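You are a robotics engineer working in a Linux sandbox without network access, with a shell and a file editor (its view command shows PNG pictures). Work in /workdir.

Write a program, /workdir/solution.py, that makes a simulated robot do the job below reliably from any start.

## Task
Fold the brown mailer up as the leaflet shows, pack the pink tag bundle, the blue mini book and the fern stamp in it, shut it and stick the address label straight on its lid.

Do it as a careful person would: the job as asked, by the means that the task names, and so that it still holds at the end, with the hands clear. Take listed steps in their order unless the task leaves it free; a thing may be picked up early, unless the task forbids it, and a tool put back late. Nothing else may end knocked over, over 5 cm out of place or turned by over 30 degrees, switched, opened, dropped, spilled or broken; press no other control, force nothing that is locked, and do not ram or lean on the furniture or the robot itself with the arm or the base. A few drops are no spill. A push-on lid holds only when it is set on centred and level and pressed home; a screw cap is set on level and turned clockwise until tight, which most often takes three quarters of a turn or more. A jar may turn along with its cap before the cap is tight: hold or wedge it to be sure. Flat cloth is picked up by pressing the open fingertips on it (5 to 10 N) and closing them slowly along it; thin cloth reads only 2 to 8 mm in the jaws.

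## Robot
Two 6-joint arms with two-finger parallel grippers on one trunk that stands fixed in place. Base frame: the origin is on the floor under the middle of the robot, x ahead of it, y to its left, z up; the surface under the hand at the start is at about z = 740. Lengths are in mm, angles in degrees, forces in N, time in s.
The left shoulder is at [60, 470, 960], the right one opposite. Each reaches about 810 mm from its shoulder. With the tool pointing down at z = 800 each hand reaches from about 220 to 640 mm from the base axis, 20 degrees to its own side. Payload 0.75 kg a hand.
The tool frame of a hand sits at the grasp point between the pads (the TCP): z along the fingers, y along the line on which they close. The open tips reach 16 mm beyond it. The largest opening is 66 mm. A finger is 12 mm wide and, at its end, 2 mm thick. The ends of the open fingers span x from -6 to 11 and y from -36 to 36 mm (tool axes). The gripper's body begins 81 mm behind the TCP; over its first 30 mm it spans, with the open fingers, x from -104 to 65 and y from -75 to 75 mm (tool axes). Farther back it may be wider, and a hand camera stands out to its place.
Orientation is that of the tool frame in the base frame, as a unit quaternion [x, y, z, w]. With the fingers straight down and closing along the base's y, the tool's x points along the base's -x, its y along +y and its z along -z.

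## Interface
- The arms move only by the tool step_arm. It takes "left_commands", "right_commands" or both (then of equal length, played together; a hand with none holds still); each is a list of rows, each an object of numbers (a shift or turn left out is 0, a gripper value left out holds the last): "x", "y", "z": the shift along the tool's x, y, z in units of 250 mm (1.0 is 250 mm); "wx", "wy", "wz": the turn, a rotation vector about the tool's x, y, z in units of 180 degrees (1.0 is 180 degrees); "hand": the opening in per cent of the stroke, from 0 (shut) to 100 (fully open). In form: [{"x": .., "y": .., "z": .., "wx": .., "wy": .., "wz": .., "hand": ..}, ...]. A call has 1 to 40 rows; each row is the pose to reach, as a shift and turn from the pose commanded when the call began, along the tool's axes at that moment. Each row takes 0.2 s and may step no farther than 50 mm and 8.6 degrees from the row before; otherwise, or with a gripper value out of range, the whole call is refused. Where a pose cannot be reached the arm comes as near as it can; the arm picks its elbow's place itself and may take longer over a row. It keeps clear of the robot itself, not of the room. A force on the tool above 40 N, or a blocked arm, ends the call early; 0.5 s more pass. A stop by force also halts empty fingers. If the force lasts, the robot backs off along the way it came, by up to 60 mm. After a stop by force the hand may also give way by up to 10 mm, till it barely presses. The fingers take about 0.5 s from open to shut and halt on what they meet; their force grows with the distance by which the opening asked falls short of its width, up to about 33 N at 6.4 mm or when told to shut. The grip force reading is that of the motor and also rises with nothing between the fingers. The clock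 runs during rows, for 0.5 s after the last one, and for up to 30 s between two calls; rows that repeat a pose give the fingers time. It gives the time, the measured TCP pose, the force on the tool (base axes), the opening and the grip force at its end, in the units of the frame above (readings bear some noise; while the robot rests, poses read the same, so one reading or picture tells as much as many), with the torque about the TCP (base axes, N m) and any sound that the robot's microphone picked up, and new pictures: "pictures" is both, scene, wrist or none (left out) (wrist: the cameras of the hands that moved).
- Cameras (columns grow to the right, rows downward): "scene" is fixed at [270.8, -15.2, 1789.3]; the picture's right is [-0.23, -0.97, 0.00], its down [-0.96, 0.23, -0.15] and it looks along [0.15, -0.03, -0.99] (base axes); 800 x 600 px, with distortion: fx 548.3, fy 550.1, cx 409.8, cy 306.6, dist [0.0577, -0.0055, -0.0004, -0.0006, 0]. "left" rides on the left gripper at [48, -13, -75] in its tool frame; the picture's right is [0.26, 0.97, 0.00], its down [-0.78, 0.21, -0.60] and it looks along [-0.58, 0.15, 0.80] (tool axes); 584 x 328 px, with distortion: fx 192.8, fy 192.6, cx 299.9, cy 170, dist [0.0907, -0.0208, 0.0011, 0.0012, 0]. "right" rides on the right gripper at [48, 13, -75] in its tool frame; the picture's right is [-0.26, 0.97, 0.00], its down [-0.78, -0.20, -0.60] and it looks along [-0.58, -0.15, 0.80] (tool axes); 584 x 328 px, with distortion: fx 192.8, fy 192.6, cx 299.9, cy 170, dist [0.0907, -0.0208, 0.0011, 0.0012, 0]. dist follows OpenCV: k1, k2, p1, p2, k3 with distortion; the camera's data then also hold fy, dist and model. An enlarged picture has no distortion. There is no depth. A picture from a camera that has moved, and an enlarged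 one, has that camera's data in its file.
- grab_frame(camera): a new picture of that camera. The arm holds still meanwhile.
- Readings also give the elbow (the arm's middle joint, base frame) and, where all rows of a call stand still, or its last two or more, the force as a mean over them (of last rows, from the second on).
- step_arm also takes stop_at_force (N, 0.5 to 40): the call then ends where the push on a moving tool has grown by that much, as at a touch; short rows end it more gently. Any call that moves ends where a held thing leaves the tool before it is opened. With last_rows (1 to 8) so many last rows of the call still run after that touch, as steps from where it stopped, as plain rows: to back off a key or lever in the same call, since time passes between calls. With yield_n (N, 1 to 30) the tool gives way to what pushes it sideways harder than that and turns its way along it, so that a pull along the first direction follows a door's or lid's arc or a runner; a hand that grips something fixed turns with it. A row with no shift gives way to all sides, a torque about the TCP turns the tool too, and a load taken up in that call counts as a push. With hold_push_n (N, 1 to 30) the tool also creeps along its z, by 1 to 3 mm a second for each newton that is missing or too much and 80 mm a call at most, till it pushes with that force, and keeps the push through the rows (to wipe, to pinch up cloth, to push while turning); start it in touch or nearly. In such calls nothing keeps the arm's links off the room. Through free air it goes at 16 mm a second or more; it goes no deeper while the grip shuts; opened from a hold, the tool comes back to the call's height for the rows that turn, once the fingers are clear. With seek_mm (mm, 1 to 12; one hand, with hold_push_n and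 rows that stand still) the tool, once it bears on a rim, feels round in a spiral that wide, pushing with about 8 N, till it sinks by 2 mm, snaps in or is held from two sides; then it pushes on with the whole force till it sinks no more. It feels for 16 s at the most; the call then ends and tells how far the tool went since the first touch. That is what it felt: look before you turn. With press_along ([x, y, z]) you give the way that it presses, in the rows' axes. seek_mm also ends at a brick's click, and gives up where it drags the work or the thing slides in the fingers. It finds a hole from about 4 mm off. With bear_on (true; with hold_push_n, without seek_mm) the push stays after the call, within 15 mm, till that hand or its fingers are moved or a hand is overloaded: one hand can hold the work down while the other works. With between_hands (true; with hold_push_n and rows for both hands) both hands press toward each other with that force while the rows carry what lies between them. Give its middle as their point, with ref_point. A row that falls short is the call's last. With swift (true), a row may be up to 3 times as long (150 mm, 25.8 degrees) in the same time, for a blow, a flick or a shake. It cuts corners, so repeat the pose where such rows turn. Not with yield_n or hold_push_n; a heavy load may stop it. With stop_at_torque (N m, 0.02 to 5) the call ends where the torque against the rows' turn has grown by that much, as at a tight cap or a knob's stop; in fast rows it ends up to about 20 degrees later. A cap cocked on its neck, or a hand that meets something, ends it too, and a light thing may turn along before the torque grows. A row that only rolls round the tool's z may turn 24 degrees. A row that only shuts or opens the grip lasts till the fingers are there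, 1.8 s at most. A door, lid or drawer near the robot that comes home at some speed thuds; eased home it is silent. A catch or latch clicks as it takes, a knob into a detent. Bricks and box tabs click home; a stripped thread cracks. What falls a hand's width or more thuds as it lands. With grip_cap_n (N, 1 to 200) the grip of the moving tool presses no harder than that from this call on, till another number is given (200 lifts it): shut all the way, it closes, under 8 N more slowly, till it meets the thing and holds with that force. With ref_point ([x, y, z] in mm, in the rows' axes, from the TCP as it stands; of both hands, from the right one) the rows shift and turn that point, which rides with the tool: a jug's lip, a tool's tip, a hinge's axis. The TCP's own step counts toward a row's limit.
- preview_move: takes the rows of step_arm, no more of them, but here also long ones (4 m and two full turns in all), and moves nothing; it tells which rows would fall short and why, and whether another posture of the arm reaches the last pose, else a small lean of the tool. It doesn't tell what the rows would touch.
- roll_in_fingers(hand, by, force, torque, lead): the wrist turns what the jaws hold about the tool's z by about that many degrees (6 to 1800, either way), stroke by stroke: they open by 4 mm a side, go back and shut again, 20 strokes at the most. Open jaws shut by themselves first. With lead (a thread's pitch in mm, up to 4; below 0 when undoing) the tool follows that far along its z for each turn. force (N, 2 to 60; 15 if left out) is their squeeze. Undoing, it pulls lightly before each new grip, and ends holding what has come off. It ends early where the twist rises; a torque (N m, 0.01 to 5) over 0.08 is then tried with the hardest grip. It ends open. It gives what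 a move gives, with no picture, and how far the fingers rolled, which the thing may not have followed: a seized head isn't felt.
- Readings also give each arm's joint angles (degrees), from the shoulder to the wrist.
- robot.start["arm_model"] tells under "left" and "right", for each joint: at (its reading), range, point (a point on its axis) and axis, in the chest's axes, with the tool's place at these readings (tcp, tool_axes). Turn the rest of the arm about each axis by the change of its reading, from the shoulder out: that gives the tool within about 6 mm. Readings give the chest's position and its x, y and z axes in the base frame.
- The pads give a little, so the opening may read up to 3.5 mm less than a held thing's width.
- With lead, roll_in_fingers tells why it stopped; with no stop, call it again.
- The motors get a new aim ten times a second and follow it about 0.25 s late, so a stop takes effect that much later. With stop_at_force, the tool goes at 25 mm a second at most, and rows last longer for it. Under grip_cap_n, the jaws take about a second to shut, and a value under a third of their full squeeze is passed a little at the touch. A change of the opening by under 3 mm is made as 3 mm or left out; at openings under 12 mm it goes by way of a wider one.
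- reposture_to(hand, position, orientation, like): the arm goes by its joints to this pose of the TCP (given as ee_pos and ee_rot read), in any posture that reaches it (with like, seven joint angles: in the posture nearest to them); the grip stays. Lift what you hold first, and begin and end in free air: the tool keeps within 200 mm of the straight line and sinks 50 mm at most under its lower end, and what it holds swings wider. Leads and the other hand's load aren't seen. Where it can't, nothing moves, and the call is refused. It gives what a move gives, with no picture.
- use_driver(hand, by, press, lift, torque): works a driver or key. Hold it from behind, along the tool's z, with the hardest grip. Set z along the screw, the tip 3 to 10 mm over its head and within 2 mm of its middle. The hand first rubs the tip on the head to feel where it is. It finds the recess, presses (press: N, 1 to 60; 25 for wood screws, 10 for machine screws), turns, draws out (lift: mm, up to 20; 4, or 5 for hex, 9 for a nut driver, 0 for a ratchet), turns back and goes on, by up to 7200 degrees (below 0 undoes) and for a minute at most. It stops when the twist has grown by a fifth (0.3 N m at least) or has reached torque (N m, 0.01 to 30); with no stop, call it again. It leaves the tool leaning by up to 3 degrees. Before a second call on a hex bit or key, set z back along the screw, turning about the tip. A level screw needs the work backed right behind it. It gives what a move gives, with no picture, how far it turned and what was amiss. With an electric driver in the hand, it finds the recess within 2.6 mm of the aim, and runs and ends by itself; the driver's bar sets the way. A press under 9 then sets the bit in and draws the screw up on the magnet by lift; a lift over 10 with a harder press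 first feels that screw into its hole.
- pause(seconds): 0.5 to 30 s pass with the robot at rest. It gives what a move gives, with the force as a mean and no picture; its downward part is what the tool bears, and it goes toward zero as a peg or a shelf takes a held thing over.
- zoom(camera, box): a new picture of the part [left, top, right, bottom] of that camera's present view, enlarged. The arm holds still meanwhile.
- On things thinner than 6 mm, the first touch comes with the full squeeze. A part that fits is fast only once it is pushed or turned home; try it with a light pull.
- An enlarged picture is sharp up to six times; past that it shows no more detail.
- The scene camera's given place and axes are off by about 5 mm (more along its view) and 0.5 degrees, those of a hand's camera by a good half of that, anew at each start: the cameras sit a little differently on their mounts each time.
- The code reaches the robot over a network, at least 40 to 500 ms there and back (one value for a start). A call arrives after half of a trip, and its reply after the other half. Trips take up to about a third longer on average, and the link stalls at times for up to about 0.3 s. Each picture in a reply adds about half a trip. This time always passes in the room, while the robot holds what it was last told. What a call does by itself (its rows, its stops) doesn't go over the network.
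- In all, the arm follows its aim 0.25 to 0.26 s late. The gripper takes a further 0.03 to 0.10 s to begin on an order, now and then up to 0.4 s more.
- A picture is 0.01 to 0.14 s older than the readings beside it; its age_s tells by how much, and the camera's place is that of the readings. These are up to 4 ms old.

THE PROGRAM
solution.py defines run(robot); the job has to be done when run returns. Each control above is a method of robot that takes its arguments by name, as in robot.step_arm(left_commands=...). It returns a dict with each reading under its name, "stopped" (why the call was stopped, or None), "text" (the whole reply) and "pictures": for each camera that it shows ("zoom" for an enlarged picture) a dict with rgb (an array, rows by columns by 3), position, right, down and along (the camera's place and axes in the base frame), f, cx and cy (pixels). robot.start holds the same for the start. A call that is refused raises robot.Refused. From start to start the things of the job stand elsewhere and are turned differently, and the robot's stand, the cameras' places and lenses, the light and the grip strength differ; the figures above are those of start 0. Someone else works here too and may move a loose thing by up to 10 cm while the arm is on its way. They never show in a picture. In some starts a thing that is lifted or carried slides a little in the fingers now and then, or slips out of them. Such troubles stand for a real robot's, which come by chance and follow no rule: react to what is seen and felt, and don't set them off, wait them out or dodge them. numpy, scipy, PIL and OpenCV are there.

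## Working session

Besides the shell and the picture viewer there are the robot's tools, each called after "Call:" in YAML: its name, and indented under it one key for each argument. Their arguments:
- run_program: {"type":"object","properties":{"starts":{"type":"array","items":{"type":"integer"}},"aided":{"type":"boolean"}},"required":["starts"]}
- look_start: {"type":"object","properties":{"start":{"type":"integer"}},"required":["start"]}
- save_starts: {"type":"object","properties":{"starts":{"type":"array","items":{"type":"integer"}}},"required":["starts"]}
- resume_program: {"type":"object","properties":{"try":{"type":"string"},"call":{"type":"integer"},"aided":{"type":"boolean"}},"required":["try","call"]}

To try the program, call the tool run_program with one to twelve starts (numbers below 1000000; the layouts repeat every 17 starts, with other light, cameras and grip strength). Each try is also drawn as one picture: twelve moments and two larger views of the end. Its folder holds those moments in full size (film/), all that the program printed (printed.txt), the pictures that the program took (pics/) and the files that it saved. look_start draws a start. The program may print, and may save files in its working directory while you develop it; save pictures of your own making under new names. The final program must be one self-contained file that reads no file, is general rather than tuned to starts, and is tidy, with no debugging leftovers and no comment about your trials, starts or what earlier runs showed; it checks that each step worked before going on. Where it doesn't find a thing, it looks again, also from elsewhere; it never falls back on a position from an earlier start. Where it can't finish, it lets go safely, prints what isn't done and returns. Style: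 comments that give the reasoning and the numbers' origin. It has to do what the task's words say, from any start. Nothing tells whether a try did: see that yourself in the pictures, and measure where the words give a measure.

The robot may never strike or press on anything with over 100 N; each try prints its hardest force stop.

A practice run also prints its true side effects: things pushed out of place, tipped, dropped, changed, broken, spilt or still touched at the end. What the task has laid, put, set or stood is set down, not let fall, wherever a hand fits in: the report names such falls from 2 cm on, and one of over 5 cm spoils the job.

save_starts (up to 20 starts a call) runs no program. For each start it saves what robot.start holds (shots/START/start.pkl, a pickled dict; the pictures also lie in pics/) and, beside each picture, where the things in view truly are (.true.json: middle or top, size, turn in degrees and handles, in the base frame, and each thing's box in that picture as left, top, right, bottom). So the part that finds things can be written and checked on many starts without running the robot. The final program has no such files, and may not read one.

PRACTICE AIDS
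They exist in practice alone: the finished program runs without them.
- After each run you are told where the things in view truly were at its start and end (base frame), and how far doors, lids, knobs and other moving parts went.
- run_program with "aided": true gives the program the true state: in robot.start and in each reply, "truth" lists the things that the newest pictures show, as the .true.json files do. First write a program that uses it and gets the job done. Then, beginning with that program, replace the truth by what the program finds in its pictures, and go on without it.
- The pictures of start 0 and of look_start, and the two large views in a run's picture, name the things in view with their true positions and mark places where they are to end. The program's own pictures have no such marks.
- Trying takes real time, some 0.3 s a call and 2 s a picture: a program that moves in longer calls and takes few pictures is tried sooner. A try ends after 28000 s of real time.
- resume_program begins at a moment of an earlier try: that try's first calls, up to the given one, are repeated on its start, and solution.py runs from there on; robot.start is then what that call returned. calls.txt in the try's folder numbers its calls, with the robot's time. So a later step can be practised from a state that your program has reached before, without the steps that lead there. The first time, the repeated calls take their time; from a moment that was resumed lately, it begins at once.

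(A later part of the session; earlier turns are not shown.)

View /workdir/view/g.png

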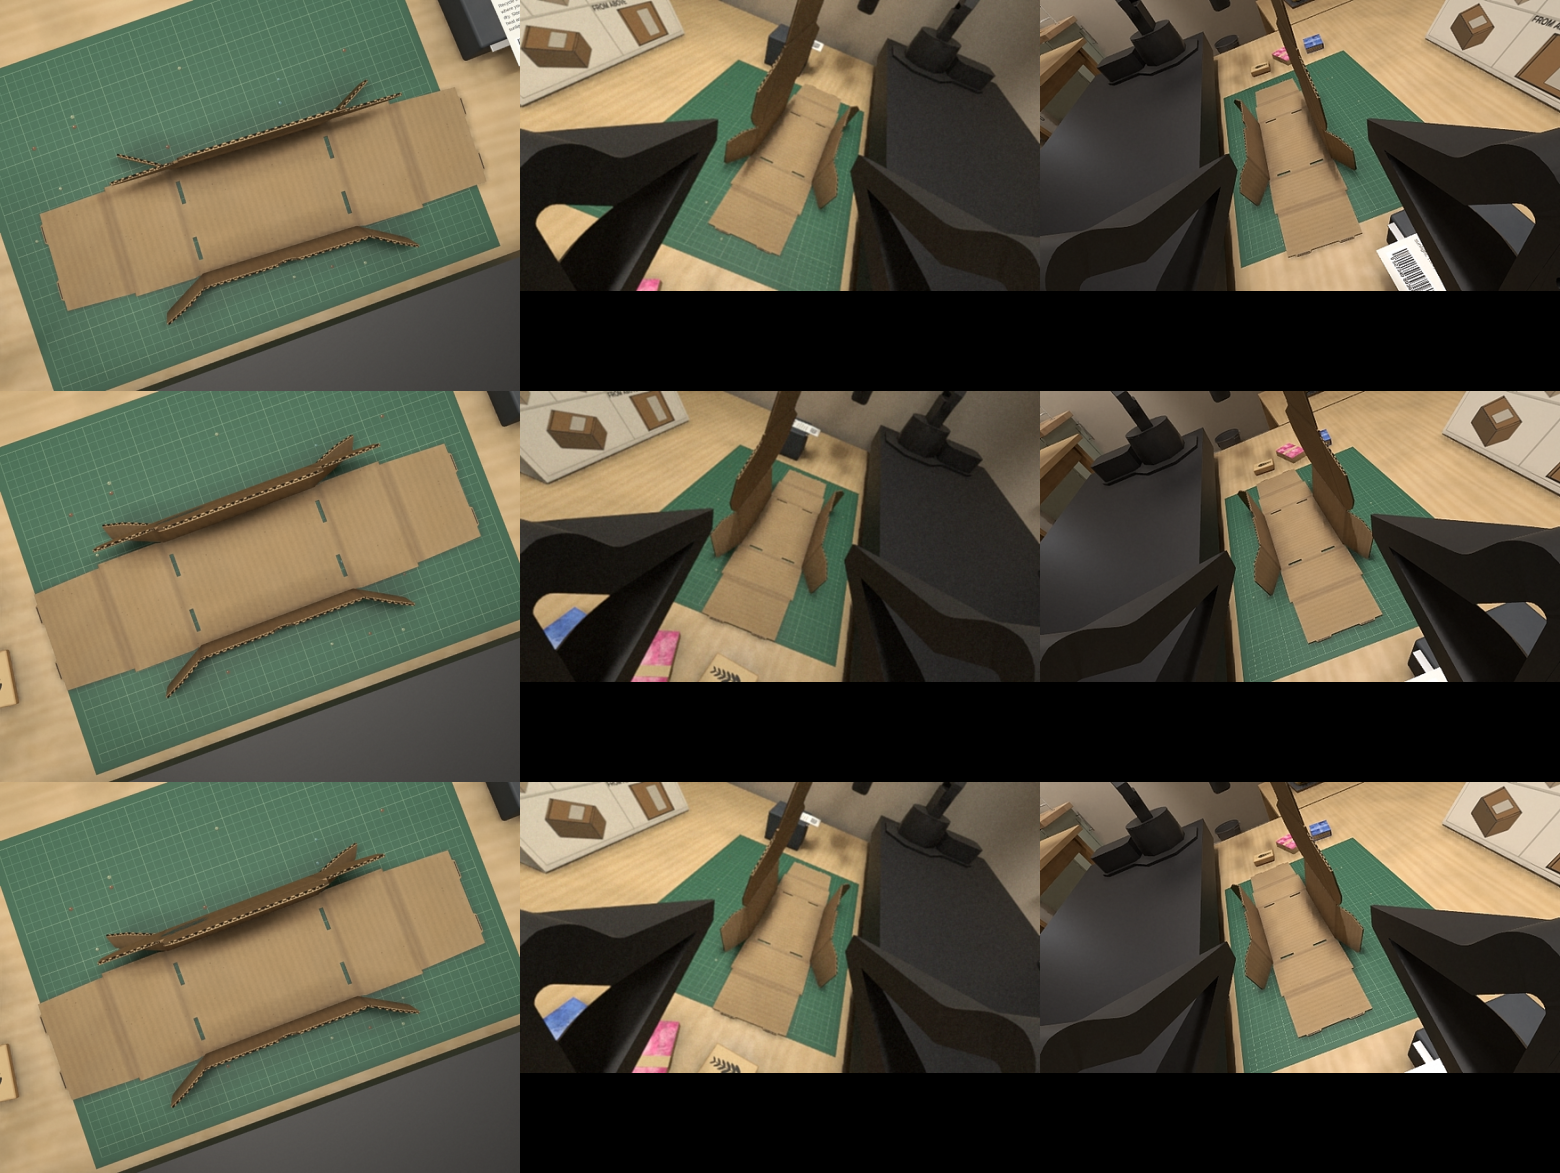

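```bash
cd /workdir; cat > l.sh <<'E'
# l.sh run [from] [to] : compact log
grep -v '^$' runs/$1/printed.txt | grep -v ' spot .* None 0\|moved<' | sed -E 's/ [A-Za-z]+=-?[0-9]+\?//g; s/<fold_box//; s/<shut_box//; s/; letting go and looking again//; s/approached as far as the arm can//' | awk -v a=${2:-0} -v b=${3:-9999} '{ if ($1+0>0) n=$1+0; if (n>=a && n<=b) print }' | cut -c1-${4:-200}
E
for s in 16 15 13 8; do echo == $s; sh l.sh 063_start$s 250; done
```

```text
== 16
263 401s hook<raise_back: F=91 FeL=-29 FeR=-29 @337,-7,0.9 | err 0.8 -0.6 0.1  q 0.84
302 493s raise_back: F=90 B=76 lid=-3 FeL=-29 wL=9 FeR=-29 @323,-14,-2.1 | err 0.3 -0.1 -0.7  q 0.9
325 553s bend_back: F=88 B=88 FeL=-29 BeL=-13 wL=9 BeR=-13 @322,-14,-3.1 | err 0.3 0.0 0.0 {'front': 3} q 0.93
342 582s hold_for_ear<fold_back_ear: F=88 B=85 FeL=-29 wL=9 FeR=-29 BeR=-13 @324,-1,-0.1 | err 0.1 -0.1 -0.0 {'front': 2} q 0.91
363 630s fold_back_ear: F=90 B=76 BeL=87 FeR=-29 BeR=-13 @324,-1,-0.1 | err 0.3 -0.3 -0.1  q 0.89
380 676s fold_front_ear: F=86 B=76 FeL=84 FeR=-29 BeR=-13 @323,-1,0.9 | err 0.9 -0.1 -0.9  q 0.89
402 730s fold_back_ear: F=86 B=72 FeL=84 BeL=87 wL=8 BeR=89 @323,-1,0.9 | err 0.9 -0.3 -0.8  q 0.88
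417 778s fold_front_ear: F=86 B=72 FeL=84 BeL=87 wL=8 FeR=89 @323,-1,-0.1 | err 0.7 -0.3 0.0  q 0.89
436 812s build_side: F=87 B=74 lid=-3 wL=8 FeR=88 BeR=89 @324,-41,-0.1 | err 0.2 0.4 -0.2  q 0.9
476 864s hook<build_side: F=87 B=74 lid=-3 wL=8 iL=17 FeR=88 BeR=89 @324,-41,-0.1 | err 0.0 0.2 -0.0  q 0.89
500 910s curl_strip<build_side: F=86 B=72 FeL=84 BeL=87 oL=49 FeR=88 BeR=89 @322,-39,0.9 | err 0.3 -0.9 -0.1  q 0.82
511 938s stand<build_side: B=86 lid=-4 wL=8 oL=49 iL=19 BeR=89 @318,-39,-1.1 | err 1.0 -0.2 -0.6  q 0.91
521 958s stand<build_side: B=88 lid=-5 wL=8 oL=48 iL=19 BeR=89 @317,-39,-2.1 | err -0.1 -0.0 -0.8  q 0.92
541 997s roll_strip<build_side: F=85 B=84 FeL=90 BeL=90 wL=8 oL=90 tL=84 iL=38 FeR=88 @324,-46,-7.1 | err -0.2 -1.0 -0.8 {'back ear L': -5, 'front ear L': -5} q 0.87
  NOTE 548 heard: click, click
550 1007s roll_strip<build_side: F=87 B=87 FeL=90 BeL=90 wL=8 oL=90 tL=81 iL=99 FeR=88 @332,-44,-8.1 | err -0.4 0.0 -0.2 {'back ear L': -4, 'front ear L': -5} q 0.79
560 1023s build_side: F=89 B=87 FeL=90 BeL=90 wL=8 oL=90 tL=81 iL=99 oR=5 tR=-14 @332,45,0.9 | err 1.0 -0.5 -0.6 {'back ear L': -4, 'front ear L': -5, 'outer R': -5} q 0.88
600 1075s hook<build_side: F=89 B=88 lid=-3 FeL=90 BeL=90 wL=8 oL=90 tL=81 iL=99 iR=16 @332,48,-0.1 | err 1.3 -0.4 -0.5 {'back ear L': -4, 'front ear L': -5} q 0.83
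621 1118s curl_strip<build_side: F=88 B=88 FeL=90 BeL=90 wL=8 oL=90 tL=81 iL=99 FeR=88 @334,46,-0.1 | err 0.6 -1.3 -0.7 {'back ear L': -4, 'front ear L': -5} q 0.89
631 1142s roll_strip<build_side: F=88 B=88 oL=87 tL=77 iL=99 FeR=90 BeR=90 oR=89 tR=85 iR=37 @342,54,3.9 | err 0.4 -0.4 -0.5  q 0.79
  NOTE 638 heard: click, click
640 1154s roll_strip<build_side: F=89 B=89 oL=86 tL=78 iL=99 FeR=90 BeR=90 oR=90 tR=83 iR=97 @351,51,3.9 | err 0.4 0.2 -0.8  q 0.83
650 1170s build_side: F=91 B=89 wL=8 oL=90 tL=81 FeR=90 BeR=90 oR=90 tR=83 iR=96 @364,-20,-0.1 | err 0.5 -0.1 0.0  q 0.82
655 spot pink tag bundle l 0.66 (array([441., 405., 748.]), 73) ('err', array([ 3., -1.,  0.]), 0)
  663 grip 49.5 miss [-1.9 -0.7 -0. ]
666 1193s pack: F=89 B=89 FeL=90 BeL=90 wL=8 oL=90 tL=81 iL=99 @364,-20,-0.1 | err 0.6 -0.3 0.1 {'back ear L': -4, 'front ear L': -5} q 0.86
681 spot blue mini book l 0.71 (array([535., 345., 748.]), 75) ('err', array([ 3., -2.,  0.]), -1)
  689 grip 53.7 miss [ 0.3  0.2 -0. ]
692 1232s pack: F=89 B=89 FeL=90 BeL=90 wL=8 oL=90 tL=81 iL=99 @364,-20,-0.1 | err 0.6 -0.4 0.1 {'back ear L': -4, 'front ear L': -5} q 0.88
707 spot fern stamp l 0.59 (array([293., 291., 748.]), -36) ('err', array([ 4., -2.,  0.]), -1)
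  716 grip 39.4 miss [-3.2  2.4 -1.9]
719 1275s pack: F=89 B=89 FeL=90 BeL=90 wL=8 oL=90 tL=81 iL=99 @365,-20,-0.1 | err -0.3 -0.5 0.1 {'back ear L': -4, 'front ear L': -5} q 0.88
732 1295s shut_box: F=90 B=90 lid=-2 FeL=90 wL=8 oL=90 tL=81 FeR=90 oR=90 tR=83 iR=96 @365,-20,-0.1 | err -0.2 -0.3 0.0 {'front ear L': -5} q 0.84
  738 grip 2.2 miss [-0.6  1.2  0.2]
757 1333s fold_flap: F=89 B=89 FeL=90 oL=87 tL=77 iL=99 FeR=90 BeR=90 oR=90 tR=83 iR=96 @364,-19,-0.1 | err 0.1 -0.1 -0.2 {'front ear L': -5} q 0.81
771 1366s fold_wing: F=89 B=90 FeL=90 oL=87 tL=77 iL=99 FeR=90 BeR=90 oR=90 tR=83 iR=96 @364,-19,-0.1 | err 0.0 -0.6 -0.1 {'front ear L': -5} q 0.79
  777 grip 1.8 miss [-2.   4.  -3.6]
797 1420s fold_wing: F=90 B=89 lid=-5 FeL=90 BeL=90 wL=100 oL=90 tL=81 iL=99 FeR=90 oR=89 tR=83 iR=96 @363,-18,0.9 | err 0.1 -1.3 -0.7 {'back ear L': -4, 'front ear L': -5} q 0.82
805 1430s shut_box: F=91 B=90 lid=-6 FeL=90 wL=100 oL=90 tL=81 iL=99 FeR=90 wR=100 oR=90 tR=83 @362,-18,0.9 | err 0.5 -0.4 -0.8 {'front ear L': -5} q 0.82
820 1458s shut_lid: F=89 B=90 lid=62 flap=105 FeL=90 BeL=90 wL=100 oL=90 tL=81 iL=99 wR=100 oR=90 tR=83 @362,-18,-0.1 | err 0.1 -0.7 0.1 {'back ear L': -4, 'front ear L': -5} q 0.82
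831 1477s shut_lid: F=90 B=92 lid=87 FeL=90 oL=90 tL=81 iL=99 FeR=90 wR=100 oR=90 tR=83 iR=96 @358,-20,-2.1 | err 0.1 0.3 -0.3 {'front ear L': -5} q 0.83
839 spot label r 0.76 (array([ 382., -375.,  815.]), 26) ('err', array([-1., -1.,  0.]), 0)
  844 grip 0.2 miss [ 2.7 -2.1 -0.4]
label style 0 tilt 46
848 1503s stick_label: F=90 B=92 lid=86 FeL=90 BeL=90 wL=100 oL=90 tL=81 iL=99 oR=90 tR=83 iR=96 @358,-20,-2.1 | err -0.0 0.3 -0.4 {'back ear L': -4, 'front ear L': -5, 'lid': 4} q 0.86
851 label in hand (np.float32(0.5965446), array([19.6,  3.5,  0. ]), 0) (array([19.6,  3.5,  0. ]), np.float64(0.0)) width 0.2
880 1556s smooth_label: F=90 B=92 lid=87 FeL=90 oL=90 tL=81 iL=99 FeR=90 wR=100 oR=90 tR=83 iR=96 @358,-20,-2.1 | err 0.0 -0.2 -0.3 {'front ear L': -5, 'lid': 5} q 0.83
The label lies 1 degrees off straight.
The mailer is folded, packed, shut and labelled.
== 15
254 382s raise_back: F=88 FeL=-20 FeR=-20 @325,-8,0.6 | err 0.5 0.7 -0.2  q 0.91
287 431s hook<raise_back: F=87 FeL=-20 FeR=-20 @327,-7,0.6 | err 0.0 -0.1 -0.3  q 0.91
323 519s raise_back: F=87 B=83 FeL=-20 FeR=-20 @325,-10,-2.4 | err 0.0 -0.3 0.2  q 0.92
346 578s bend_back: F=87 B=87 FeL=-20 FeR=-20 BeR=-13 @324,-10,-2.4 | err 0.2 -0.4 -0.1  q 0.93
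364 608s hold_for_ear<fold_back_ear: F=88 B=83 lid=3 FeL=-20 FeR=-20 BeR=-13 @322,6,-0.4 | err 0.6 -0.2 0.5 {'lid': -4, 'back': 2} q 0.94
388 658s fold_back_ear: F=88 B=73 BeL=88 FeR=-20 BeR=-13 @322,6,0.6 | err -0.1 0.2 -0.1  q 0.93
405 705s fold_front_ear: F=87 B=73 FeL=86 FeR=-20 BeR=-13 @322,6,0.6 | err 0.5 0.2 -0.2  q 0.92
426 758s fold_back_ear: F=87 B=70 FeL=86 BeL=88 BeR=90 @322,6,0.6 | err -0.3 -0.1 -0.2  q 0.91
444 808s fold_front_ear: F=85 B=70 FeL=86 BeL=88 FeR=87 @318,5,-1.4 | err -0.0 0.3 0.5 {'outer L': 5} q 0.9
487 865s hook<build_side: F=85 B=71 lid=-2 FeL=86 iL=16 BeR=90 @318,5,-1.4 | err -0.2 0.1 0.6  q 0.85
508 908s curl_strip<build_side: F=85 B=70 FeL=86 BeL=88 oL=48 FeR=87 BeR=90 @316,6,-0.4 | err 0.7 0.0 0.1  q 0.86
522 939s stand<build_side: F=86 B=85 lid=-2 FeL=86 oL=48 iL=18 BeR=90 @312,5,-3.4 | err -0.1 0.6 0.4  q 0.9
535 962s stand<build_side: F=86 B=86 FeL=86 oL=48 iL=18 BeR=90 @308,6,-5.4 | err 0.5 0.1 0.3  q 0.9
554 999s roll_strip<build_side: F=85 B=84 FeL=90 BeL=90 oL=90 tL=84 iL=36 FeR=86 @316,-1,-10.4 | err 0.3 0.7 0.4  q 0.84
  NOTE 559 heard: click, click
561 1008s roll_strip<build_side: F=87 B=87 FeL=90 BeL=90 oL=90 tL=81 iL=99 FeR=86 @320,0,-10.4 | err 0.5 -0.2 -0.2 {'front': -5} q 0.8
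571 1022s build_side: F=88 B=88 lid=-2 FeL=90 BeL=90 oL=90 tL=81 iL=99 @330,24,-0.4 | err -0.4 0.2 0.1  q 0.9
612 1074s hook<build_side: F=89 B=88 lid=-2 FeL=90 BeL=90 oL=90 tL=81 iL=99 iR=16 @329,25,-0.4 | err 0.2 -0.4 -0.1  q 0.89
636 1119s curl_strip<build_side: F=88 B=88 FeL=90 BeL=90 oL=90 tL=81 iL=99 FeR=87 BeR=89 @328,24,-0.4 | err 0.4 -0.1 -0.2  q 0.89
648 1145s roll_strip<build_side: F=88 B=88 oL=86 tL=78 iL=99 FeR=90 BeR=90 oR=90 tR=82 iR=36 @332,28,1.6 | err -0.2 0.4 -0.1  q 0.83
  NOTE 656 heard: click, click
658 1156s roll_strip<build_side: F=89 B=89 oL=87 tL=77 iL=99 FeR=90 BeR=90 oR=90 tR=81 iR=99 @336,28,1.6 | err -0.1 -0.2 -0.3  q 0.85
668 1173s build_side: F=90 B=90 lid=-2 oL=90 tL=81 FeR=90 BeR=90 oR=90 tR=81 iR=98 @363,-21,-0.4 | err -0.4 0.8 0.5  q 0.88
673 spot pink tag bundle l 0.66 (array([493., 345., 748.]), 66) ('err', array([-0., -0.,  0.]), 0)
  678 grip 49.6 miss [-1.8  1.4 -2.8]
681 1192s pack: F=89 B=89 FeL=90 BeL=90 oL=90 tL=81 iL=99 @363,-21,-0.4 | err -0.2 0.6 0.5  q 0.9
697 spot blue mini book l 0.72 (array([592., 373., 748.]), 81) ('err', array([-0.,  0.,  0.]), 0)
  702 grip 53.6 miss [2.4 0.7 3.8]
705 1231s pack: F=89 B=89 FeL=90 BeL=90 oL=90 tL=81 iL=99 @363,-21,-0.4 | err -0.3 0.6 0.5  q 0.92
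721 spot fern stamp l 0.59 (array([365., 383., 748.]), -33) ('err', array([ 0., -2.,  0.]), -2)
  728 grip 39.4 miss [-0.4 -0.5  0.6]
731 1272s pack: F=89 B=89 FeL=90 BeL=90 oL=90 tL=81 iL=99 @363,-21,-0.4 | err 0.1 0.1 0.5  q 0.93
745 1292s shut_box: F=90 B=89 FeL=90 oL=90 tL=81 FeR=90 oR=90 tR=81 iR=98 @363,-21,-0.4 | err 0.0 0.2 0.5  q 0.89
  751 grip 2.2 miss [1.3 0.1 0.3]
771 1331s fold_flap: F=89 B=89 FeL=90 oL=87 tL=77 iL=99 FeR=90 BeR=90 oR=90 tR=81 iR=98 @366,-22,-0.4 | err -0.2 0.9 -0.2  q 0.87
785 1363s fold_wing: F=89 B=90 FeL=90 oL=86 tL=78 iL=99 FeR=90 BeR=90 oR=90 tR=81 iR=98 @366,-22,-0.4 | err -0.2 1.0 0.0  q 0.87
  791 grip 2.2 miss [-0.9 -0.7  1. ]
811 1416s fold_wing: F=89 B=89 lid=-6 FeL=90 BeL=90 wL=100 oL=90 tL=81 iL=99 FeR=90 oR=87 tR=78 iR=98 @365,-22,-0.4 | err 0.4 0.5 -0.2 {'lid': 4} q 0.87
819 1427s shut_box: F=90 B=90 lid=-7 FeL=90 wL=100 oL=90 tL=81 FeR=90 wR=101 oR=90 tR=81 iR=98 @364,-23,-0.4 | err -0.4 0.4 -0.3 {'lid': 6} q 0.89
836 1457s shut_lid: F=90 B=90 lid=61 flap=105 FeL=90 BeL=90 wL=100 oL=90 tL=81 iL=99 wR=100 oR=89 tR=82 @375,-24,1.6 | err 1.3 -0.1 0.1  q 0.89
847 1475s shut_lid: F=91 B=92 lid=86 FeL=90 oL=90 tL=81 iL=99 FeR=90 wR=100 oR=90 tR=82 iR=98 @374,-25,1.6 | err 0.0 0.3 -0.1 {'lid': 4} q 0.86
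853 spot label r 0.76 (array([ 469., -333.,  815.]), -10) ('err', array([2., 1., 0.]), 0)
  860 grip 0.2 miss [-0.2  1.2 -1.1]
label style 0 tilt 46
864 1503s stick_label: F=91 B=92 lid=86 FeL=90 wL=100 oL=90 tL=81 iL=99 BeR=90 oR=90 tR=82 iR=98 @374,-25,1.6 | err 0.3 0.5 0.0 {'lid': 4, 'front': -2} q 0.88
870 label in hand (np.float32(0.5042682), array([19.5, -4.2,  0. ]), -2) (array([19.6, -2.3,  0. ]), np.float64(2.0)) width 0.2
Stopped: row 3 steps farther than a row can; nothing moved. Not done: smoothing the label.
  NOTE 890 left hand out of reach, : row 4 (row 4: joint 2 at its end (1 is at the shoulder); short by 17.0 mm and 0.0 degrees)
== 13
254 374s raise_back: F=87 FeL=-13 FeR=-13 @342,-2,-1.9 | err 0.2 -0.8 -0.3  q 0.9
273 403s raise_back: F=86 FeL=-13 FeR=-13 @323,-6,0.1 | err 0.4 -1.1 -0.0  q 0.91
308 453s hook<raise_back: F=86 FeL=-13 FeR=-13 @324,-6,0.1 | err 0.2 -0.9 0.0  q 0.91
345 539s raise_back: F=88 B=82 FeR=-13 @311,-6,-0.9 | err 0.5 -0.3 0.4  q 0.92
368 598s bend_back: F=86 B=88 FeL=-13 BeL=-14 BeR=-14 @311,-7,-0.9 | err -0.0 -0.7 -0.1  q 0.93
392 648s fold_back_ear: F=87 B=74 BeL=86 FeR=-13 BeR=-14 @311,-7,-0.9 | err 0.2 -0.9 -0.2  q 0.88
409 696s fold_front_ear: F=87 B=74 FeL=85 FeR=-13 BeR=-14 @310,-7,-0.9 | err 0.4 -0.8 0.2  q 0.88
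432 752s fold_back_ear: F=87 B=72 FeL=85 BeL=85 BeR=89 @310,-7,-0.9 | err 0.2 -1.3 0.1  q 0.91
449 799s fold_front_ear: F=88 B=72 FeL=85 BeL=85 FeR=85 @310,-7,-0.9 | err 0.1 -1.0 -0.2  q 0.9
491 854s hook<build_side: F=89 B=74 lid=-2 iL=17 FeR=85 BeR=88 @309,-9,-0.9 | err 0.0 -0.8 -0.1  q 0.91
513 898s curl_strip<build_side: F=87 B=72 FeL=85 BeL=85 oL=49 FeR=85 BeR=88 @307,-8,-0.9 | err 0.5 -1.4 0.2  q 0.84
525 926s stand<build_side: B=85 oL=48 iL=19 BeR=88 @304,-9,-2.9 | err 0.4 -0.5 -0.0  q 0.88
538 948s stand<build_side: F=88 B=88 lid=-2 FeL=85 oL=48 iL=19 BeR=88 @301,-8,-4.9 | err 0.1 -0.6 0.2  q 0.88
556 984s roll_strip<build_side: F=86 B=85 FeL=90 BeL=90 oL=90 tL=82 iL=37 FeR=85 @302,-10,-5.9 | err 0.5 -0.7 0.1 {'front ear L': -5, 'back ear L': -4} q 0.85
  NOTE 563 heard: click, click
565 993s roll_strip<build_side: F=87 B=87 FeL=90 BeL=90 oL=90 tL=82 iL=99 FeR=84 @303,-10,-5.9 | err 0.8 -0.8 -0.3 {'front ear L': -5, 'back ear L': -4} q 0.76
575 1009s build_side: F=88 B=89 lid=-2 FeL=90 BeL=90 oL=90 tL=81 iL=98 @331,32,0.1 | err 0.0 -0.9 -0.0 {'front ear L': -5, 'back ear L': -4} q 0.9
618 1061s hook<build_side: F=89 B=89 lid=-2 FeL=90 BeL=90 oL=90 tL=81 iL=98 iR=20 @331,31,0.1 | err 0.2 -0.9 0.1 {'front ear L': -5, 'back ear L': -4} q 0.85
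641 1105s curl_strip<build_side: F=88 B=88 FeL=90 BeL=90 oL=90 tL=81 iL=98 FeR=85 BeR=88 @330,29,-0.9 | err 0.7 -1.2 0.1 {'front ear L': -5, 'back ear L': -4} q 0.89
652 1130s roll_strip<build_side: F=88 B=88 oL=86 tL=78 iL=98 FeR=90 BeR=90 oR=90 tR=77 iR=42 @330,29,-0.9 | err 0.5 -0.7 0.3  q 0.82
  NOTE 659 heard: click, click
661 1141s roll_strip<build_side: F=89 B=89 oL=86 tL=78 iL=98 FeR=90 BeR=90 oR=90 tR=83 iR=98 @328,26,0.1 | err 0.4 1.3 -0.5  q 0.74
671 1157s build_side: F=90 B=89 oL=90 tL=81 FeR=90 BeR=90 oR=90 tR=82 iR=97 @363,-19,0.1 | err 0.0 -0.8 -0.2  q 0.83
676 spot pink tag bundle l 0.68 (array([477., 330., 748.]), -91) ('err', array([ 1., -0.,  0.]), 0)
  685 grip 49.7 miss [ 2.2 -0.3  1.9]
688 1180s pack: F=89 B=89 FeL=90 BeL=90 oL=90 tL=81 iL=98 @363,-19,0.1 | err 0.3 -0.7 -0.2 {'front ear L': -5, 'back ear L': -4} q 0.84
703 spot blue mini book l 0.73 (array([546., 354., 748.]), -86) ('err', array([-0., -1.,  0.]), 0)
  710 grip 53.6 miss [ 1.  -0.9  0.4]
713 1219s pack: F=89 B=89 FeL=90 BeL=90 oL=90 tL=81 iL=98 @363,-19,0.1 | err 0.3 -1.0 -0.1 {'front ear L': -5, 'back ear L': -4} q 0.87
728 spot fern stamp l 0.45 (array([378., 284., 748.]), -12) ('err', array([ 7., -3.,  0.]), 1)
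  737 grip 39.6 miss [ 2.8 -0.4  2.1]
  FAILED at 738 pack:1791>move:2209>move:534
stopped in row 6 (left hand): the held thing left the tool; the commanded pose is now the measured one
746 1264s : F=91 B=89 FeL=90 oL=90 tL=81 FeR=90 oR=90 tR=82 iR=97 @363,-19,0.1 | err 0.3 -0.7 -0.2 {'front ear L': -5} q 0.86
751 spot fern stamp l 0.22 None None
  FAILED at 751 pack:1777
the fern stamp has moved
759 1282s : F=91 B=89 FeL=90 oL=90 tL=81 FeR=90 oR=90 tR=82 iR=97 @363,-19,0.1 | err 0.2 -0.6 -0.2 {'front ear L': -5} q 0.86
764 spot fern stamp l 0.22 None None
  FAILED at 764 pack:1777
the fern stamp has moved
772 1301s : F=91 B=89 FeL=90 oL=90 tL=81 FeR=90 oR=90 tR=82 iR=97 @363,-19,0.1 | err 0.2 -0.6 -0.2 {'front ear L': -5} q 0.86
777 spot fern stamp l 0.23 None None
  FAILED at 777 pack:1777
the fern stamp has moved
785 1320s : F=91 B=89 FeL=90 oL=90 tL=81 FeR=90 oR=90 tR=82 iR=97 @363,-19,0.1 | err 0.2 -0.7 -0.2 {'front ear L': -5} q 0.86
790 spot fern stamp l 0.23 None None
  FAILED at 790 pack:1777
the fern stamp has moved
798 1338s : F=91 B=89 FeL=90 oL=90 tL=81 FeR=90 oR=90 tR=82 iR=97 @363,-19,0.1 | err 0.2 -0.6 -0.2 {'front ear L': -5} q 0.86
803 spot fern stamp l 0.22 None None
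  FAILED at 803 pack:1777
the fern stamp has moved
811 1357s : F=91 B=89 FeL=90 oL=90 tL=81 FeR=90 oR=90 tR=82 iR=97 @363,-19,0.1 | err 0.2 -0.6 -0.2 {'front ear L': -5} q 0.86
Stopped: the fern stamp has moved. Not done: packing the fern stamp, shutting the mailer, sticking the label on, smoothing the label.
== 8
258 391s raise_back: F=90 FeL=-31 FeR=-31 @342,2,-2.3 | err -1.3 -0.5 0.5  q 0.79
277 422s raise_back: F=90 FeL=-31 FeR=-31 @328,-2,-0.3 | err -1.1 0.0 0.1  q 0.79
312 474s hook<raise_back: F=92 FeL=-31 FeR=-31 @329,-2,-0.3 | err -0.4 -0.1 -0.3  q 0.78
347 561s raise_back: F=90 B=83 FeL=-30 FeR=-30 @320,-3,-3.3 | err -1.2 -0.2 0.3  q 0.85
370 621s bend_back: F=91 B=86 FeL=-30 BeL=-13 BeR=-13 @319,-4,-3.3 | err -0.5 0.2 0.0  q 0.88
388 650s hold_for_ear<fold_back_ear: F=91 B=84 FeL=-30 FeR=-30 BeR=-13 @324,21,-0.3 | err -0.7 -0.0 -0.2  q 0.9
404 676s hold_for_ear<fold_back_ear: F=91 B=84 FeL=-30 BeL=-13 FeR=-30 @324,22,0.7 | err -0.9 0.3 -0.1  q 0.9
427 731s fold_back_ear: F=91 B=73 BeL=87 FeR=-30 BeR=-13 @324,22,0.7 | err -1.0 0.2 -0.1  q 0.87
445 778s fold_front_ear: F=87 B=73 FeL=85 FeR=-30 BeR=-13 @318,21,3.7 | err -1.5 0.4 -0.2  q 0.88
468 833s fold_back_ear: F=87 B=70 FeL=85 BeL=86 BeR=89 @318,21,3.7 | err -0.9 0.2 -0.2 {'top L': -26, 'outer L': 4} q 0.87
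485 881s fold_front_ear: F=88 B=70 FeL=85 BeL=86 FeR=84 @318,21,3.7 | err -0.7 -0.0 -0.2 {'top L': -27, 'outer L': 5} q 0.88
502 926s fold_front_ear: F=88 B=70 FeL=85 BeL=86 FeR=88 @312,22,-0.3 | err -0.8 -0.3 0.7 {'top L': -27, 'outer L': 4} q 0.89
544 983s hook<build_side: F=90 B=71 FeL=85 BeL=86 iL=20 @312,22,0.7 | err -1.0 -0.5 -0.2  q 0.85
565 1026s curl_strip<build_side: F=88 B=70 FeL=85 BeL=86 oL=49 FeR=88 BeR=89 @312,24,0.7 | err -0.7 0.1 0.2  q 0.86
577 1056s stand<build_side: F=88 B=84 FeL=85 BeL=86 oL=48 iL=20 @308,24,-1.3 | err -0.9 -0.5 -0.3  q 0.91
588 1077s stand<build_side: F=89 B=86 FeL=85 BeL=86 oL=48 iL=20 @304,24,-3.3 | err -0.3 -0.6 -0.3  q 0.91
607 1115s roll_strip<build_side: F=86 B=84 FeL=89 BeL=89 oL=88 tL=81 iL=41 FeR=88 @305,19,-3.3 | err 0.2 0.1 0.2 {'front ear L': -4} q 0.88
  NOTE 614 heard: click, click
616 1125s roll_strip<build_side: F=87 B=87 FeL=90 BeL=90 oL=90 tL=81 iL=99 FeR=88 @305,21,-3.3 | err -0.9 0.2 0.2 {'front ear L': -4} q 0.88
626 1140s build_side: F=88 B=89 lid=-3 FeL=90 BeL=90 oL=90 tL=81 iL=98 @319,24,-0.3 | err -1.1 -0.4 0.1 {'front ear L': -4} q 0.86
669 1193s hook<build_side: F=88 B=89 lid=-4 FeL=90 BeL=90 oL=90 tL=81 iL=98 iR=17 @320,24,-1.3 | err -0.6 -0.3 0.6 {'front ear L': -4} q 0.8
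693 1239s curl_strip<build_side: F=88 B=88 FeL=90 BeL=90 oL=90 tL=81 iL=98 FeR=88 BeR=88 @319,24,-1.3 | err 0.3 0.3 0.0 {'front ear L': -4} q 0.85
705 1265s roll_strip<build_side: F=88 B=88 oL=90 tL=81 iL=98 FeR=89 BeR=89 oR=85 tR=10 iR=116 @319,24,-1.3 | err -0.3 0.2 -0.0 {'inner R': -66, 'back ear R': -8, 'front ear R': -8, 'outer R': -6, 'top
715 1279s roll_strip<build_side: F=88 B=88 FeL=90 oL=87 tL=77 iL=98 FeR=89 BeR=89 oR=86 tR=35 iR=102 @318,19,0.7 | err -0.6 0.4 0.2 {'front ear L': -4, 'back ear R': -8, 'front ear R': -8} q 0.78
725 1291s roll_strip<build_side: F=88 B=88 FeL=90 oL=87 tL=77 iL=98 FeR=89 BeR=89 oR=86 tR=39 iR=96 @321,20,1.7 | err -0.6 -0.4 -0.6 {'front ear L': -4, 'back ear R': -8, 'front ear R': -8} q 0.81
728 1293s roll_strip<build_side: F=88 B=88 oL=90 tL=81 iL=98 FeR=89 BeR=89 oR=83 tR=33 iR=94 @325,25,0.7 | err -1.2 -0.5 -0.4 {'back ear R': -10, 'front ear R': -8} q 0.8
740 1316s roll_strip<build_side: F=88 B=88 FeL=90 BeL=90 oL=90 tL=81 iL=98 FeR=88 @325,24,0.7 | err -0.2 0.7 -0.5 {'front ear L': -4, 'front ear R': -8} q 0.83
753 1343s roll_strip<build_side: F=89 B=88 oL=90 tL=81 iL=98 FeR=89 BeR=89 oR=83 tR=36 iR=91 @324,27,-0.3 | err -0.7 0.1 0.1 {'inner R': -45, 'back ear R': -7, 'front ear R': -10, 'top R': 41} q 0.73
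761 1355s roll_strip<build_side: F=89 B=89 FeL=90 oL=87 tL=77 iL=98 FeR=89 BeR=89 oR=85 tR=37 iR=96 @325,31,1.7 | err -1.5 -0.1 -0.5 {'front ear L': -4, 'back ear R': -7, 'front ear R': -10} q 0.79
771 1367s roll_strip<build_side: F=89 B=89 FeL=90 oL=87 tL=77 iL=98 FeR=89 BeR=89 oR=85 tR=38 iR=96 @327,32,1.7 | err -0.6 -0.5 -0.1 {'front ear L': -4, 'back ear R': -7, 'front ear R': -10} q 0.8
774 1369s roll_strip<build_side: F=89 B=89 oL=91 tL=81 iL=98 FeR=89 BeR=89 oR=83 tR=37 iR=89 @329,34,1.7 | err -1.3 -1.0 0.3 {'back ear R': -6, 'front ear R': -11} q 0.78
787 1394s roll_strip<build_side: F=89 B=89 FeL=90 BeL=90 oL=90 tL=81 iL=98 FeR=88 BeR=89 @329,34,1.7 | err -0.3 0.1 0.3 {'front ear L': -4, 'front ear R': -7, 'back ear R': -6} q 0.83
799 1419s stand<build_side: F=90 B=89 FeL=90 oL=90 tL=81 iL=98 oR=51 tR=34 iR=80 @332,36,-0.3 | err -0.7 -0.4 0.2 {'front ear L': -4} q 0.83
810 1440s stand<build_side: F=90 B=89 FeL=90 oL=90 tL=81 iL=98 oR=51 tR=34 iR=80 @335,37,-2.3 | err -1.0 0.3 0.4 {'front ear L': -4} q 0.84
821 1461s stand<build_side: F=89 B=89 FeL=90 oL=90 tL=81 iL=98 oR=51 tR=34 iR=80 @338,39,-4.3 | err -1.1 0.2 0.4 {'front ear L': -4} q 0.82
840 1498s roll_strip<build_side: F=89 B=89 oL=90 tL=81 iL=98 FeR=89 BeR=89 oR=82 tR=36 iR=88 @338,43,-4.3 | err -1.3 0.2 0.0 {'inner R': -38, 'back ear R': -8, 'front ear R': -8, 'top R': 38} q 0.75
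849 1510s roll_strip<build_side: F=89 B=89 oL=90 tL=81 iL=98 FeR=89 BeR=89 oR=85 tR=38 iR=93 @336,47,-4.3 | err -0.8 -0.2 0.5 {'back ear R': -8, 'front ear R': -8} q 0.8
858 1521s roll_strip<build_side: F=89 B=89 FeL=90 oL=86 tL=78 iL=98 FeR=89 BeR=89 oR=85 tR=38 iR=95 @337,52,-3.3 | err -1.4 0.4 0.5 {'front ear L': -4, 'back ear R': -8, 'front ear R': -6} q 0.75
861 1523s roll_strip<build_side: F=89 B=89 oL=90 tL=81 iL=98 FeR=89 BeR=89 oR=81 tR=36 iR=87 @338,58,-3.3 | err -1.2 0.0 0.4 {'back ear R': -9, 'front ear R': -9} q 0.79
874 1547s roll_strip<build_side: F=89 B=89 FeL=90 BeL=90 oL=90 tL=81 iL=98 FeR=88 BeR=89 @338,59,-3.3 | err -0.4 -0.3 0.4 {'front ear L': -4, 'front ear R': -8, 'back ear R': -8} q 0.8
887 1574s stand<build_side: F=91 B=90 lid=-3 FeL=90 BeL=90 oL=90 tL=81 iL=98 oR=51 tR=34 iR=80 @341,61,-5.3 | err -0.3 -0.8 0.2 {'front ear L': -4} q 0.84
898 1595s stand<build_side: F=90 B=90 lid=-3 FeL=90 BeL=90 oL=90 tL=81 iL=98 oR=51 tR=34 iR=80 @344,62,-7.3 | err -0.4 -0.3 0.3 {'front ear L': -4} q 0.84
911 1619s stand<build_side: F=90 B=90 lid=-2 FeL=90 BeL=90 oL=90 tL=81 iL=98 oR=51 tR=34 iR=80 @347,64,-9.3 | err -0.3 -0.7 0.3 {'front ear L': -4} q 0.84
931 1657s roll_strip<build_side: F=89 B=89 oL=90 tL=81 iL=98 FeR=89 BeR=89 oR=83 tR=37 iR=89 @348,69,-9.3 | err -0.0 -0.9 -0.1 {'inner R': -40, 'back ear R': -8, 'top R': 39} q 0.79
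942 1668s roll_strip<build_side: F=89 B=89 FeL=90 oL=86 tL=78 iL=98 FeR=89 BeR=89 oR=85 tR=36 iR=98 @348,73,-8.3 | err 0.3 -0.3 0.7 {'front ear L': -4, 'back ear R': -8} q 0.45 0.8
952 1686s roll_strip<build_side: F=89 B=89 FeL=90 oL=87 tL=78 iL=98 FeR=89 BeR=89 oR=85 tR=38 iR=96 @351,76,-6.3 | err -0.6 -0.4 -0.1 {'front ear L': -4, 'back ear R': -8} q 0.82
955 1688s roll_strip<build_side: F=89 B=89 oL=90 tL=81 iL=98 FeR=89 BeR=89 oR=82 tR=37 iR=88 @353,80,-6.3 | err -0.4 -0.1 0.4 {'back ear R': -9, 'front ear R': -7, 'back': 2} q 0.81
967 1712s roll_strip<build_side: F=89 B=89 FeL=90 BeL=90 oL=90 tL=81 iL=98 FeR=88 BeR=89 @354,80,-6.3 | err -0.5 0.4 0.1 {'front ear L': -4, 'front ear R': -8, 'back ear R': -9} q 0.82
Stopped: no progress. Not done: folding the mailer, packing the pink tag bundle, packing the blue mini book, packing the fern stamp, shutting the mailer, sticking the label on, smoothing the label.
```

```bash
cd /workdir; for s in 3 14 6 7; do echo == $s; sh l.sh 063_start$s 270 2000 170 | sed 's/| err.*q/q/' | head -32; done
```

```text
== 3
285 416s hook<raise_back: F=87 FeL=-20 FeR=-20 @325,-22,-0.3 q 0.9
323 504s raise_back: F=87 B=82 wL=2 FeR=-20 @309,-23,-0.3 q 0.92
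347 563s bend_back: F=83 B=89 FeL=-20 BeL=-18 wL=2 BeR=-18 @307,-24,-1.3 q 0.91
  FAILED at 349 fold_back_ear:1535>hold_for_ear:1529>hold:1278>press:1261>move:2209>move:534
stopped in row 13 (right hand): the force on the tool passed its limit at 46 N (the readings are from after the stop); the commanded pose is now the measured one
357 578s fold_box: F=86 B=79 FeL=-20 BeL=-18 wL=2 BeR=-18 @306,-22,-0.3 q 0.93
374 625s fold_back_ear: F=85 B=74 BeL=89 FeR=-20 BeR=-18 @306,-22,-0.3 q 0.93
  NOTE 376 left hand out of reach, : row 14 (row 14: the arm would meet the robot's body; short by 6.0 mm and 0.0 degrees)
388 669s fold_front_ear: F=87 B=75 FeL=87 FeR=-20 BeR=-18 @306,-22,-0.3 q 0.92
408 719s fold_back_ear: F=87 B=72 FeL=87 BeL=89 BeR=88 @306,-22,-0.3 q 0.9
  NOTE 410 right hand out of reach, : row 14 (row 14: the arm would meet the robot's body; short by 21.0 mm and 1.0 degrees)
  FAILED at 410 fold_front_ear:1575>move:2209>move:525
the robot is in its own way
421 742s fold_box: F=86 B=73 lid=-3 BeL=89 FeR=-20 BeR=88 @306,-23,-0.3 q 0.91
  NOTE 430 right hand out of reach, : row 14 (row 14: the arm would meet the robot's body; short by 19.0 mm and 1.0 degrees)
  FAILED at 430 fold_front_ear:1575>move:2209>move:525
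the robot is in its own way
441 776s fold_box: F=86 B=73 lid=-3 BeL=89 FeR=-20 BeR=88 @306,-23,-0.3 q 0.91
  NOTE 451 right hand out of reach, : row 14 (row 14: the arm would meet the robot's body; short by 20.0 mm and 1.0 degrees)
  FAILED at 451 fold_front_ear:1575>move:2209>move:525
the robot is in its own way
462 811s fold_box: F=86 B=73 lid=-3 BeL=89 FeR=-20 BeR=88 @306,-23,-0.3 q 0.91
  NOTE 471 right hand out of reach, : row 14 (row 14: the arm would meet the robot's body; short by 19.0 mm and 1.0 degrees)
  FAILED at 471 fold_front_ear:1575>move:2209>move:525
the robot is in its own way
  NOTE 474 right hand out of reach, : row 1 (row 1: the arm would meet the robot's body; short by 4.0 mm and 0.0 degrees)
482 843s fold_box: F=87 B=72 BeL=89 FeR=-20 BeR=88 @306,-23,-0.3 q 0.91
  NOTE 490 right hand out of reach, : row 13 (row 13: the arm would meet the robot's body; short by 4.0 mm and 0.0 degrees)
  FAILED at 490 fold_front_ear:1575>move:2209>move:525
the robot is in its own way
501 875s fold_box: F=87 B=72 BeL=89 FeR=-20 BeR=88 @306,-23,-0.3 q 0.91
Stopped: the robot is in its own way. Not done: folding the mailer, packing the pink tag bundle, packing the blue mini book, packing the fern stamp, shutting the mailer, 
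== 14
270 429s raise_back: F=88 FeL=-24 FeR=-24 @341,-6,-1.3 q 0.83
286 458s raise_back: F=89 FeL=-24 FeR=-24 @325,-8,-0.3 q 0.84
316 507s hook<raise_back: F=89 FeL=-24 FeR=-24 @325,-8,-0.3 q 0.84
356 601s raise_back: F=89 B=82 FeR=-24 @313,-9,-1.3 q 0.88
380 662s bend_back: F=89 B=86 FeL=-24 BeL=-12 BeR=-12 @311,-9,-1.3 q 0.91
402 713s fold_back_ear: F=89 B=74 BeL=88 FeR=-24 BeR=-12 @311,-9,-1.3 q 0.9
419 762s fold_front_ear: F=87 B=74 FeL=87 FeR=-24 BeR=-12 @311,-9,-1.3 q 0.89
441 819s fold_back_ear: F=87 B=70 FeL=87 BeL=88 @311,-9,-1.3 q 0.88
  NOTE 443 right hand out of reach, : row 13 (row 13: the arm would meet the robot's body; short by 4.0 mm and 0.0 degrees)
  FAILED at 443 fold_front_ear:1575>move:2209>move:525
the robot is in its own way
454 843s fold_box: F=85 B=72 lid=-2 BeL=88 FeR=-24 BeR=88 @311,-9,-1.3 q 0.88
  NOTE 464 right hand out of reach, : row 14 (row 14: the arm would meet the robot's body; short by 21.0 mm and 1.0 degrees)
  FAILED at 464 fold_front_ear:1575>move:2209>move:525
the robot is in its own way
475 880s fold_box: F=87 B=71 FeR=-24 BeR=88 @311,-9,-1.3 q 0.88
  NOTE 485 right hand out of reach, : row 13 (row 13: the arm would meet the robot's body; short by 4.0 mm and 0.0 degrees)
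  FAILED at 485 fold_front_ear:1575>move:2209>move:525
the robot is in its own way
496 917s fold_box: F=87 B=71 BeL=88 FeR=-24 BeR=88 @311,-9,-1.3 q 0.88
  NOTE 503 right hand out of reach, : row 13 (row 13: the arm would meet the robot's body; short by 6.0 mm and 0.0 degrees)
  FAILED at 503 fold_front_ear:1575>move:2209>move:525
the robot is in its own way
514 952s fold_box: F=87 B=71 BeL=88 FeR=-24 BeR=88 @311,-9,-1.3 q 0.88
  NOTE 523 right hand out of reach, : row 14 (row 14: the arm would meet the robot's body; short by 18.0 mm and 1.0 degrees)
  FAILED at 523 fold_front_ear:1575>move:2209>move:525
the robot is in its own way
534 989s fold_box: F=87 B=71 BeL=88 FeR=-24 BeR=88 @311,-9,-1.3 q 0.88
Stopped: the robot is in its own way. Not done: folding the mailer, packing the pink tag bundle, packing the blue mini book, packing the fern stamp, shutting the mailer, 
== 6
304 486s raise_back: F=90 B=81 FeL=-28 FeR=-28 @322,-13,-3.1 q 0.78
  FAILED at 314 bend_back:1513>move:2209>move:534
stopped in row 13 (right hand): the force on the tool passed its limit at 40 N (the readings are from after the stop); the commanded pose is now the measured one
325 522s fold_box: F=88 B=82 FeL=-28 @323,-13,-3.1 q 0.8
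  FAILED at 335 bend_back:1513>move:2209>move:534
stopped in row 13 (right hand): the force on the tool passed its limit at 42 N (the readings are from after the stop); the commanded pose is now the measured one
346 559s fold_box: F=88 B=82 FeL=-28 @323,-13,-3.1 q 0.8
362 590s hold_for_ear<fold_back_ear: F=90 B=77 FeL=-28 @324,55,-0.1 q 0.82
379 618s hold_for_ear<fold_back_ear: F=90 B=77 FeL=-28 @323,61,0.9 q 0.82
402 673s fold_back_ear: F=90 B=68 BeL=88 FeR=-28 @323,61,0.9 q 0.8
420 720s fold_front_ear: F=83 B=68 FeL=85 FeR=-28 @320,60,2.9 q 0.8
444 775s fold_back_ear: F=83 B=66 FeL=85 BeL=88 BeR=88 @320,60,2.9 q 0.83
462 824s fold_front_ear: F=86 B=66 FeL=85 BeL=88 FeR=86 @314,58,-0.1 q 0.84
482 859s build_side: F=89 B=67 FeL=85 BeL=88 @323,33,0.9 q 0.84
525 913s hook<build_side: F=88 B=68 lid=-3 FeL=85 BeL=88 iL=18 @324,34,0.9 q 0.83
548 958s curl_strip<build_side: F=86 B=67 FeL=85 BeL=88 oL=49 FeR=86 BeR=88 @323,35,0.9 q 0.76
560 988s stand<build_side: F=87 B=81 lid=-3 FeL=85 BeL=88 oL=48 iL=19 @312,36,-5.1 q 0.87
571 1010s stand<build_side: F=87 B=82 FeL=85 BeL=88 oL=48 iL=19 @304,38,-9.1 q 0.83
584 1033s stand<build_side: F=87 B=84 lid=-3 FeL=85 BeL=88 oL=47 iL=19 @296,41,-14.1 q 0.82
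604 1073s roll_strip<build_side: F=85 B=83 FeL=90 BeL=90 oL=90 tL=66 iL=60 BeR=88 @297,37,-14.1 q 0.79
614 1086s roll_strip<build_side: F=85 B=83 FeL=89 BeL=89 oL=86 tL=52 iL=81 FeR=85 @294,39,-14.1 q 0.77
623 1099s roll_strip<build_side: F=85 B=83 FeL=89 BeL=89 oL=86 tL=50 iL=83 FeR=85 @291,41,-14.1 q 0.75
626 1102s roll_strip<build_side: F=85 B=83 FeL=89 BeL=89 oL=85 tL=47 iL=82 FeR=85 @298,38,-10.1 q 0.81
638 1126s roll_strip<build_side: F=85 B=83 FeL=85 BeL=88 FeR=85 BeR=87 @298,38,-10.1 q 0.81
650 1152s stand<build_side: F=87 B=83 FeL=85 BeL=88 oL=49 tL=41 iL=67 @291,40,-13.1 q 0.82
661 1174s stand<build_side: F=87 B=84 lid=-2 FeL=85 BeL=88 oL=49 tL=41 iL=66 @285,43,-17.1 q 0.8
674 1196s stand<build_side: F=87 B=83 FeL=85 BeL=88 oL=49 tL=41 iL=66 oR=3 tR=-8 @278,46,-21.1 q 0.78
  FAILED at 674 build_side:1726>hold:1278>press:1260>enter:1174>swing:541
the right hand cannot reach its work
677 1196s fold_box: F=87 B=83 FeL=85 BeL=88 oL=49 tL=41 iL=66 oR=3 tR=-8 @278,46,-21.1 q 0.78
  FAILED at 677 once:1349>clamp:1294>enter:1174>swing:541
the right hand cannot reach its work
== 7
295 452s hook<raise_back: F=85 FeL=-13 FeR=-13 @325,-9,-0.7 q 0.85
334 541s raise_back: F=85 B=82 FeL=-13 FeR=-13 @315,-9,-2.7 q 0.89
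355 598s bend_back: F=86 B=87 FeL=-13 BeL=-13 FeR=-13 BeR=-13 @314,-9,-2.7 q 0.9
377 652s fold_back_ear: F=86 B=73 BeL=86 FeR=-13 BeR=-13 @314,-9,-2.7 q 0.88
391 696s fold_front_ear: F=87 B=73 FeL=81 FeR=-13 BeR=-13 @313,-9,-1.7 q 0.88
  FAILED at 396 fold_front_ear:1580>move:2209>move:506>plan:499
the left hand cannot reach [278.  46. 785.]
407 726s fold_box: F=88 B=73 FeL=81 BeL=86 FeR=-13 BeR=-13 @313,-9,-1.7 q 0.89
426 773s fold_back_ear: F=86 B=71 FeL=81 BeL=86 BeR=89 @313,-9,-1.7 q 0.91
440 819s fold_front_ear: F=86 B=71 FeL=81 BeL=86 FeR=86 @313,-9,-2.7 q 0.91
480 874s hook<build_side: F=87 B=71 FeL=81 BeL=86 iL=17 BeR=89 @312,-10,-2.7 q 0.89
504 919s curl_strip<build_side: F=83 B=71 FeL=81 BeL=86 oL=49 FeR=86 BeR=88 @311,-8,-1.7 q 0.84
516 948s stand<build_side: F=85 B=85 lid=-3 FeL=81 BeL=86 oL=49 iL=19 BeR=88 @307,-8,-3.7 q 0.89
529 970s stand<build_side: F=84 B=87 lid=-2 FeL=81 BeL=86 oL=48 iL=19 BeR=88 @304,-8,-5.7 q 0.88
  NOTE 531 right hand out of reach, : row 23 (row 23: the arm would meet the robot's body; short by 6.0 mm and 0.0 degrees)
  FAILED at 531 build_side:1725>stand:1608>move:2209>move:525
the robot is in its own way
539 989s fold_box: F=84 B=87 lid=-2 FeL=81 BeL=86 oL=48 iL=19 BeR=88 @304,-8,-5.7 q 0.88
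  NOTE 541 right hand out of reach, : row 23 (row 23: the arm would meet the robot's body; short by 6.0 mm and 0.0 degrees)
  FAILED at 541 build_side:1725>stand:1608>move:2209>move:525
the robot is in its own way
549 1010s fold_box: F=84 B=87 lid=-2 FeL=81 BeL=86 oL=48 iL=19 BeR=88 @304,-8,-5.7 q 0.88
  NOTE 551 right hand out of reach, : row 23 (row 23: the arm would meet the robot's body; short by 6.0 mm and 0.0 degrees)
  FAILED at 551 build_side:1725>stand:1608>move:2209>move:525
the robot is in its own way
559 1031s fold_box: F=84 B=87 lid=-2 FeL=81 BeL=86 oL=48 iL=19 BeR=88 @304,-8,-5.7 q 0.88
  NOTE 561 right hand out of reach, : row 23 (row 23: the arm would meet the robot's body; short by 7.0 mm and 0.0 degrees)
  FAILED at 561 build_side:1725>stand:1608>move:2209>move:525
the robot is in its own way
569 1051s fold_box: F=84 B=87 lid=-2 FeL=81 BeL=86 oL=48 iL=19 BeR=88 @304,-8,-5.7 q 0.88
Stopped: the robot is in its own way. Not done: folding the mailer, packing the pink tag bundle, packing the blue mini book, packing the fern stamp, shutting the mailer, 
```

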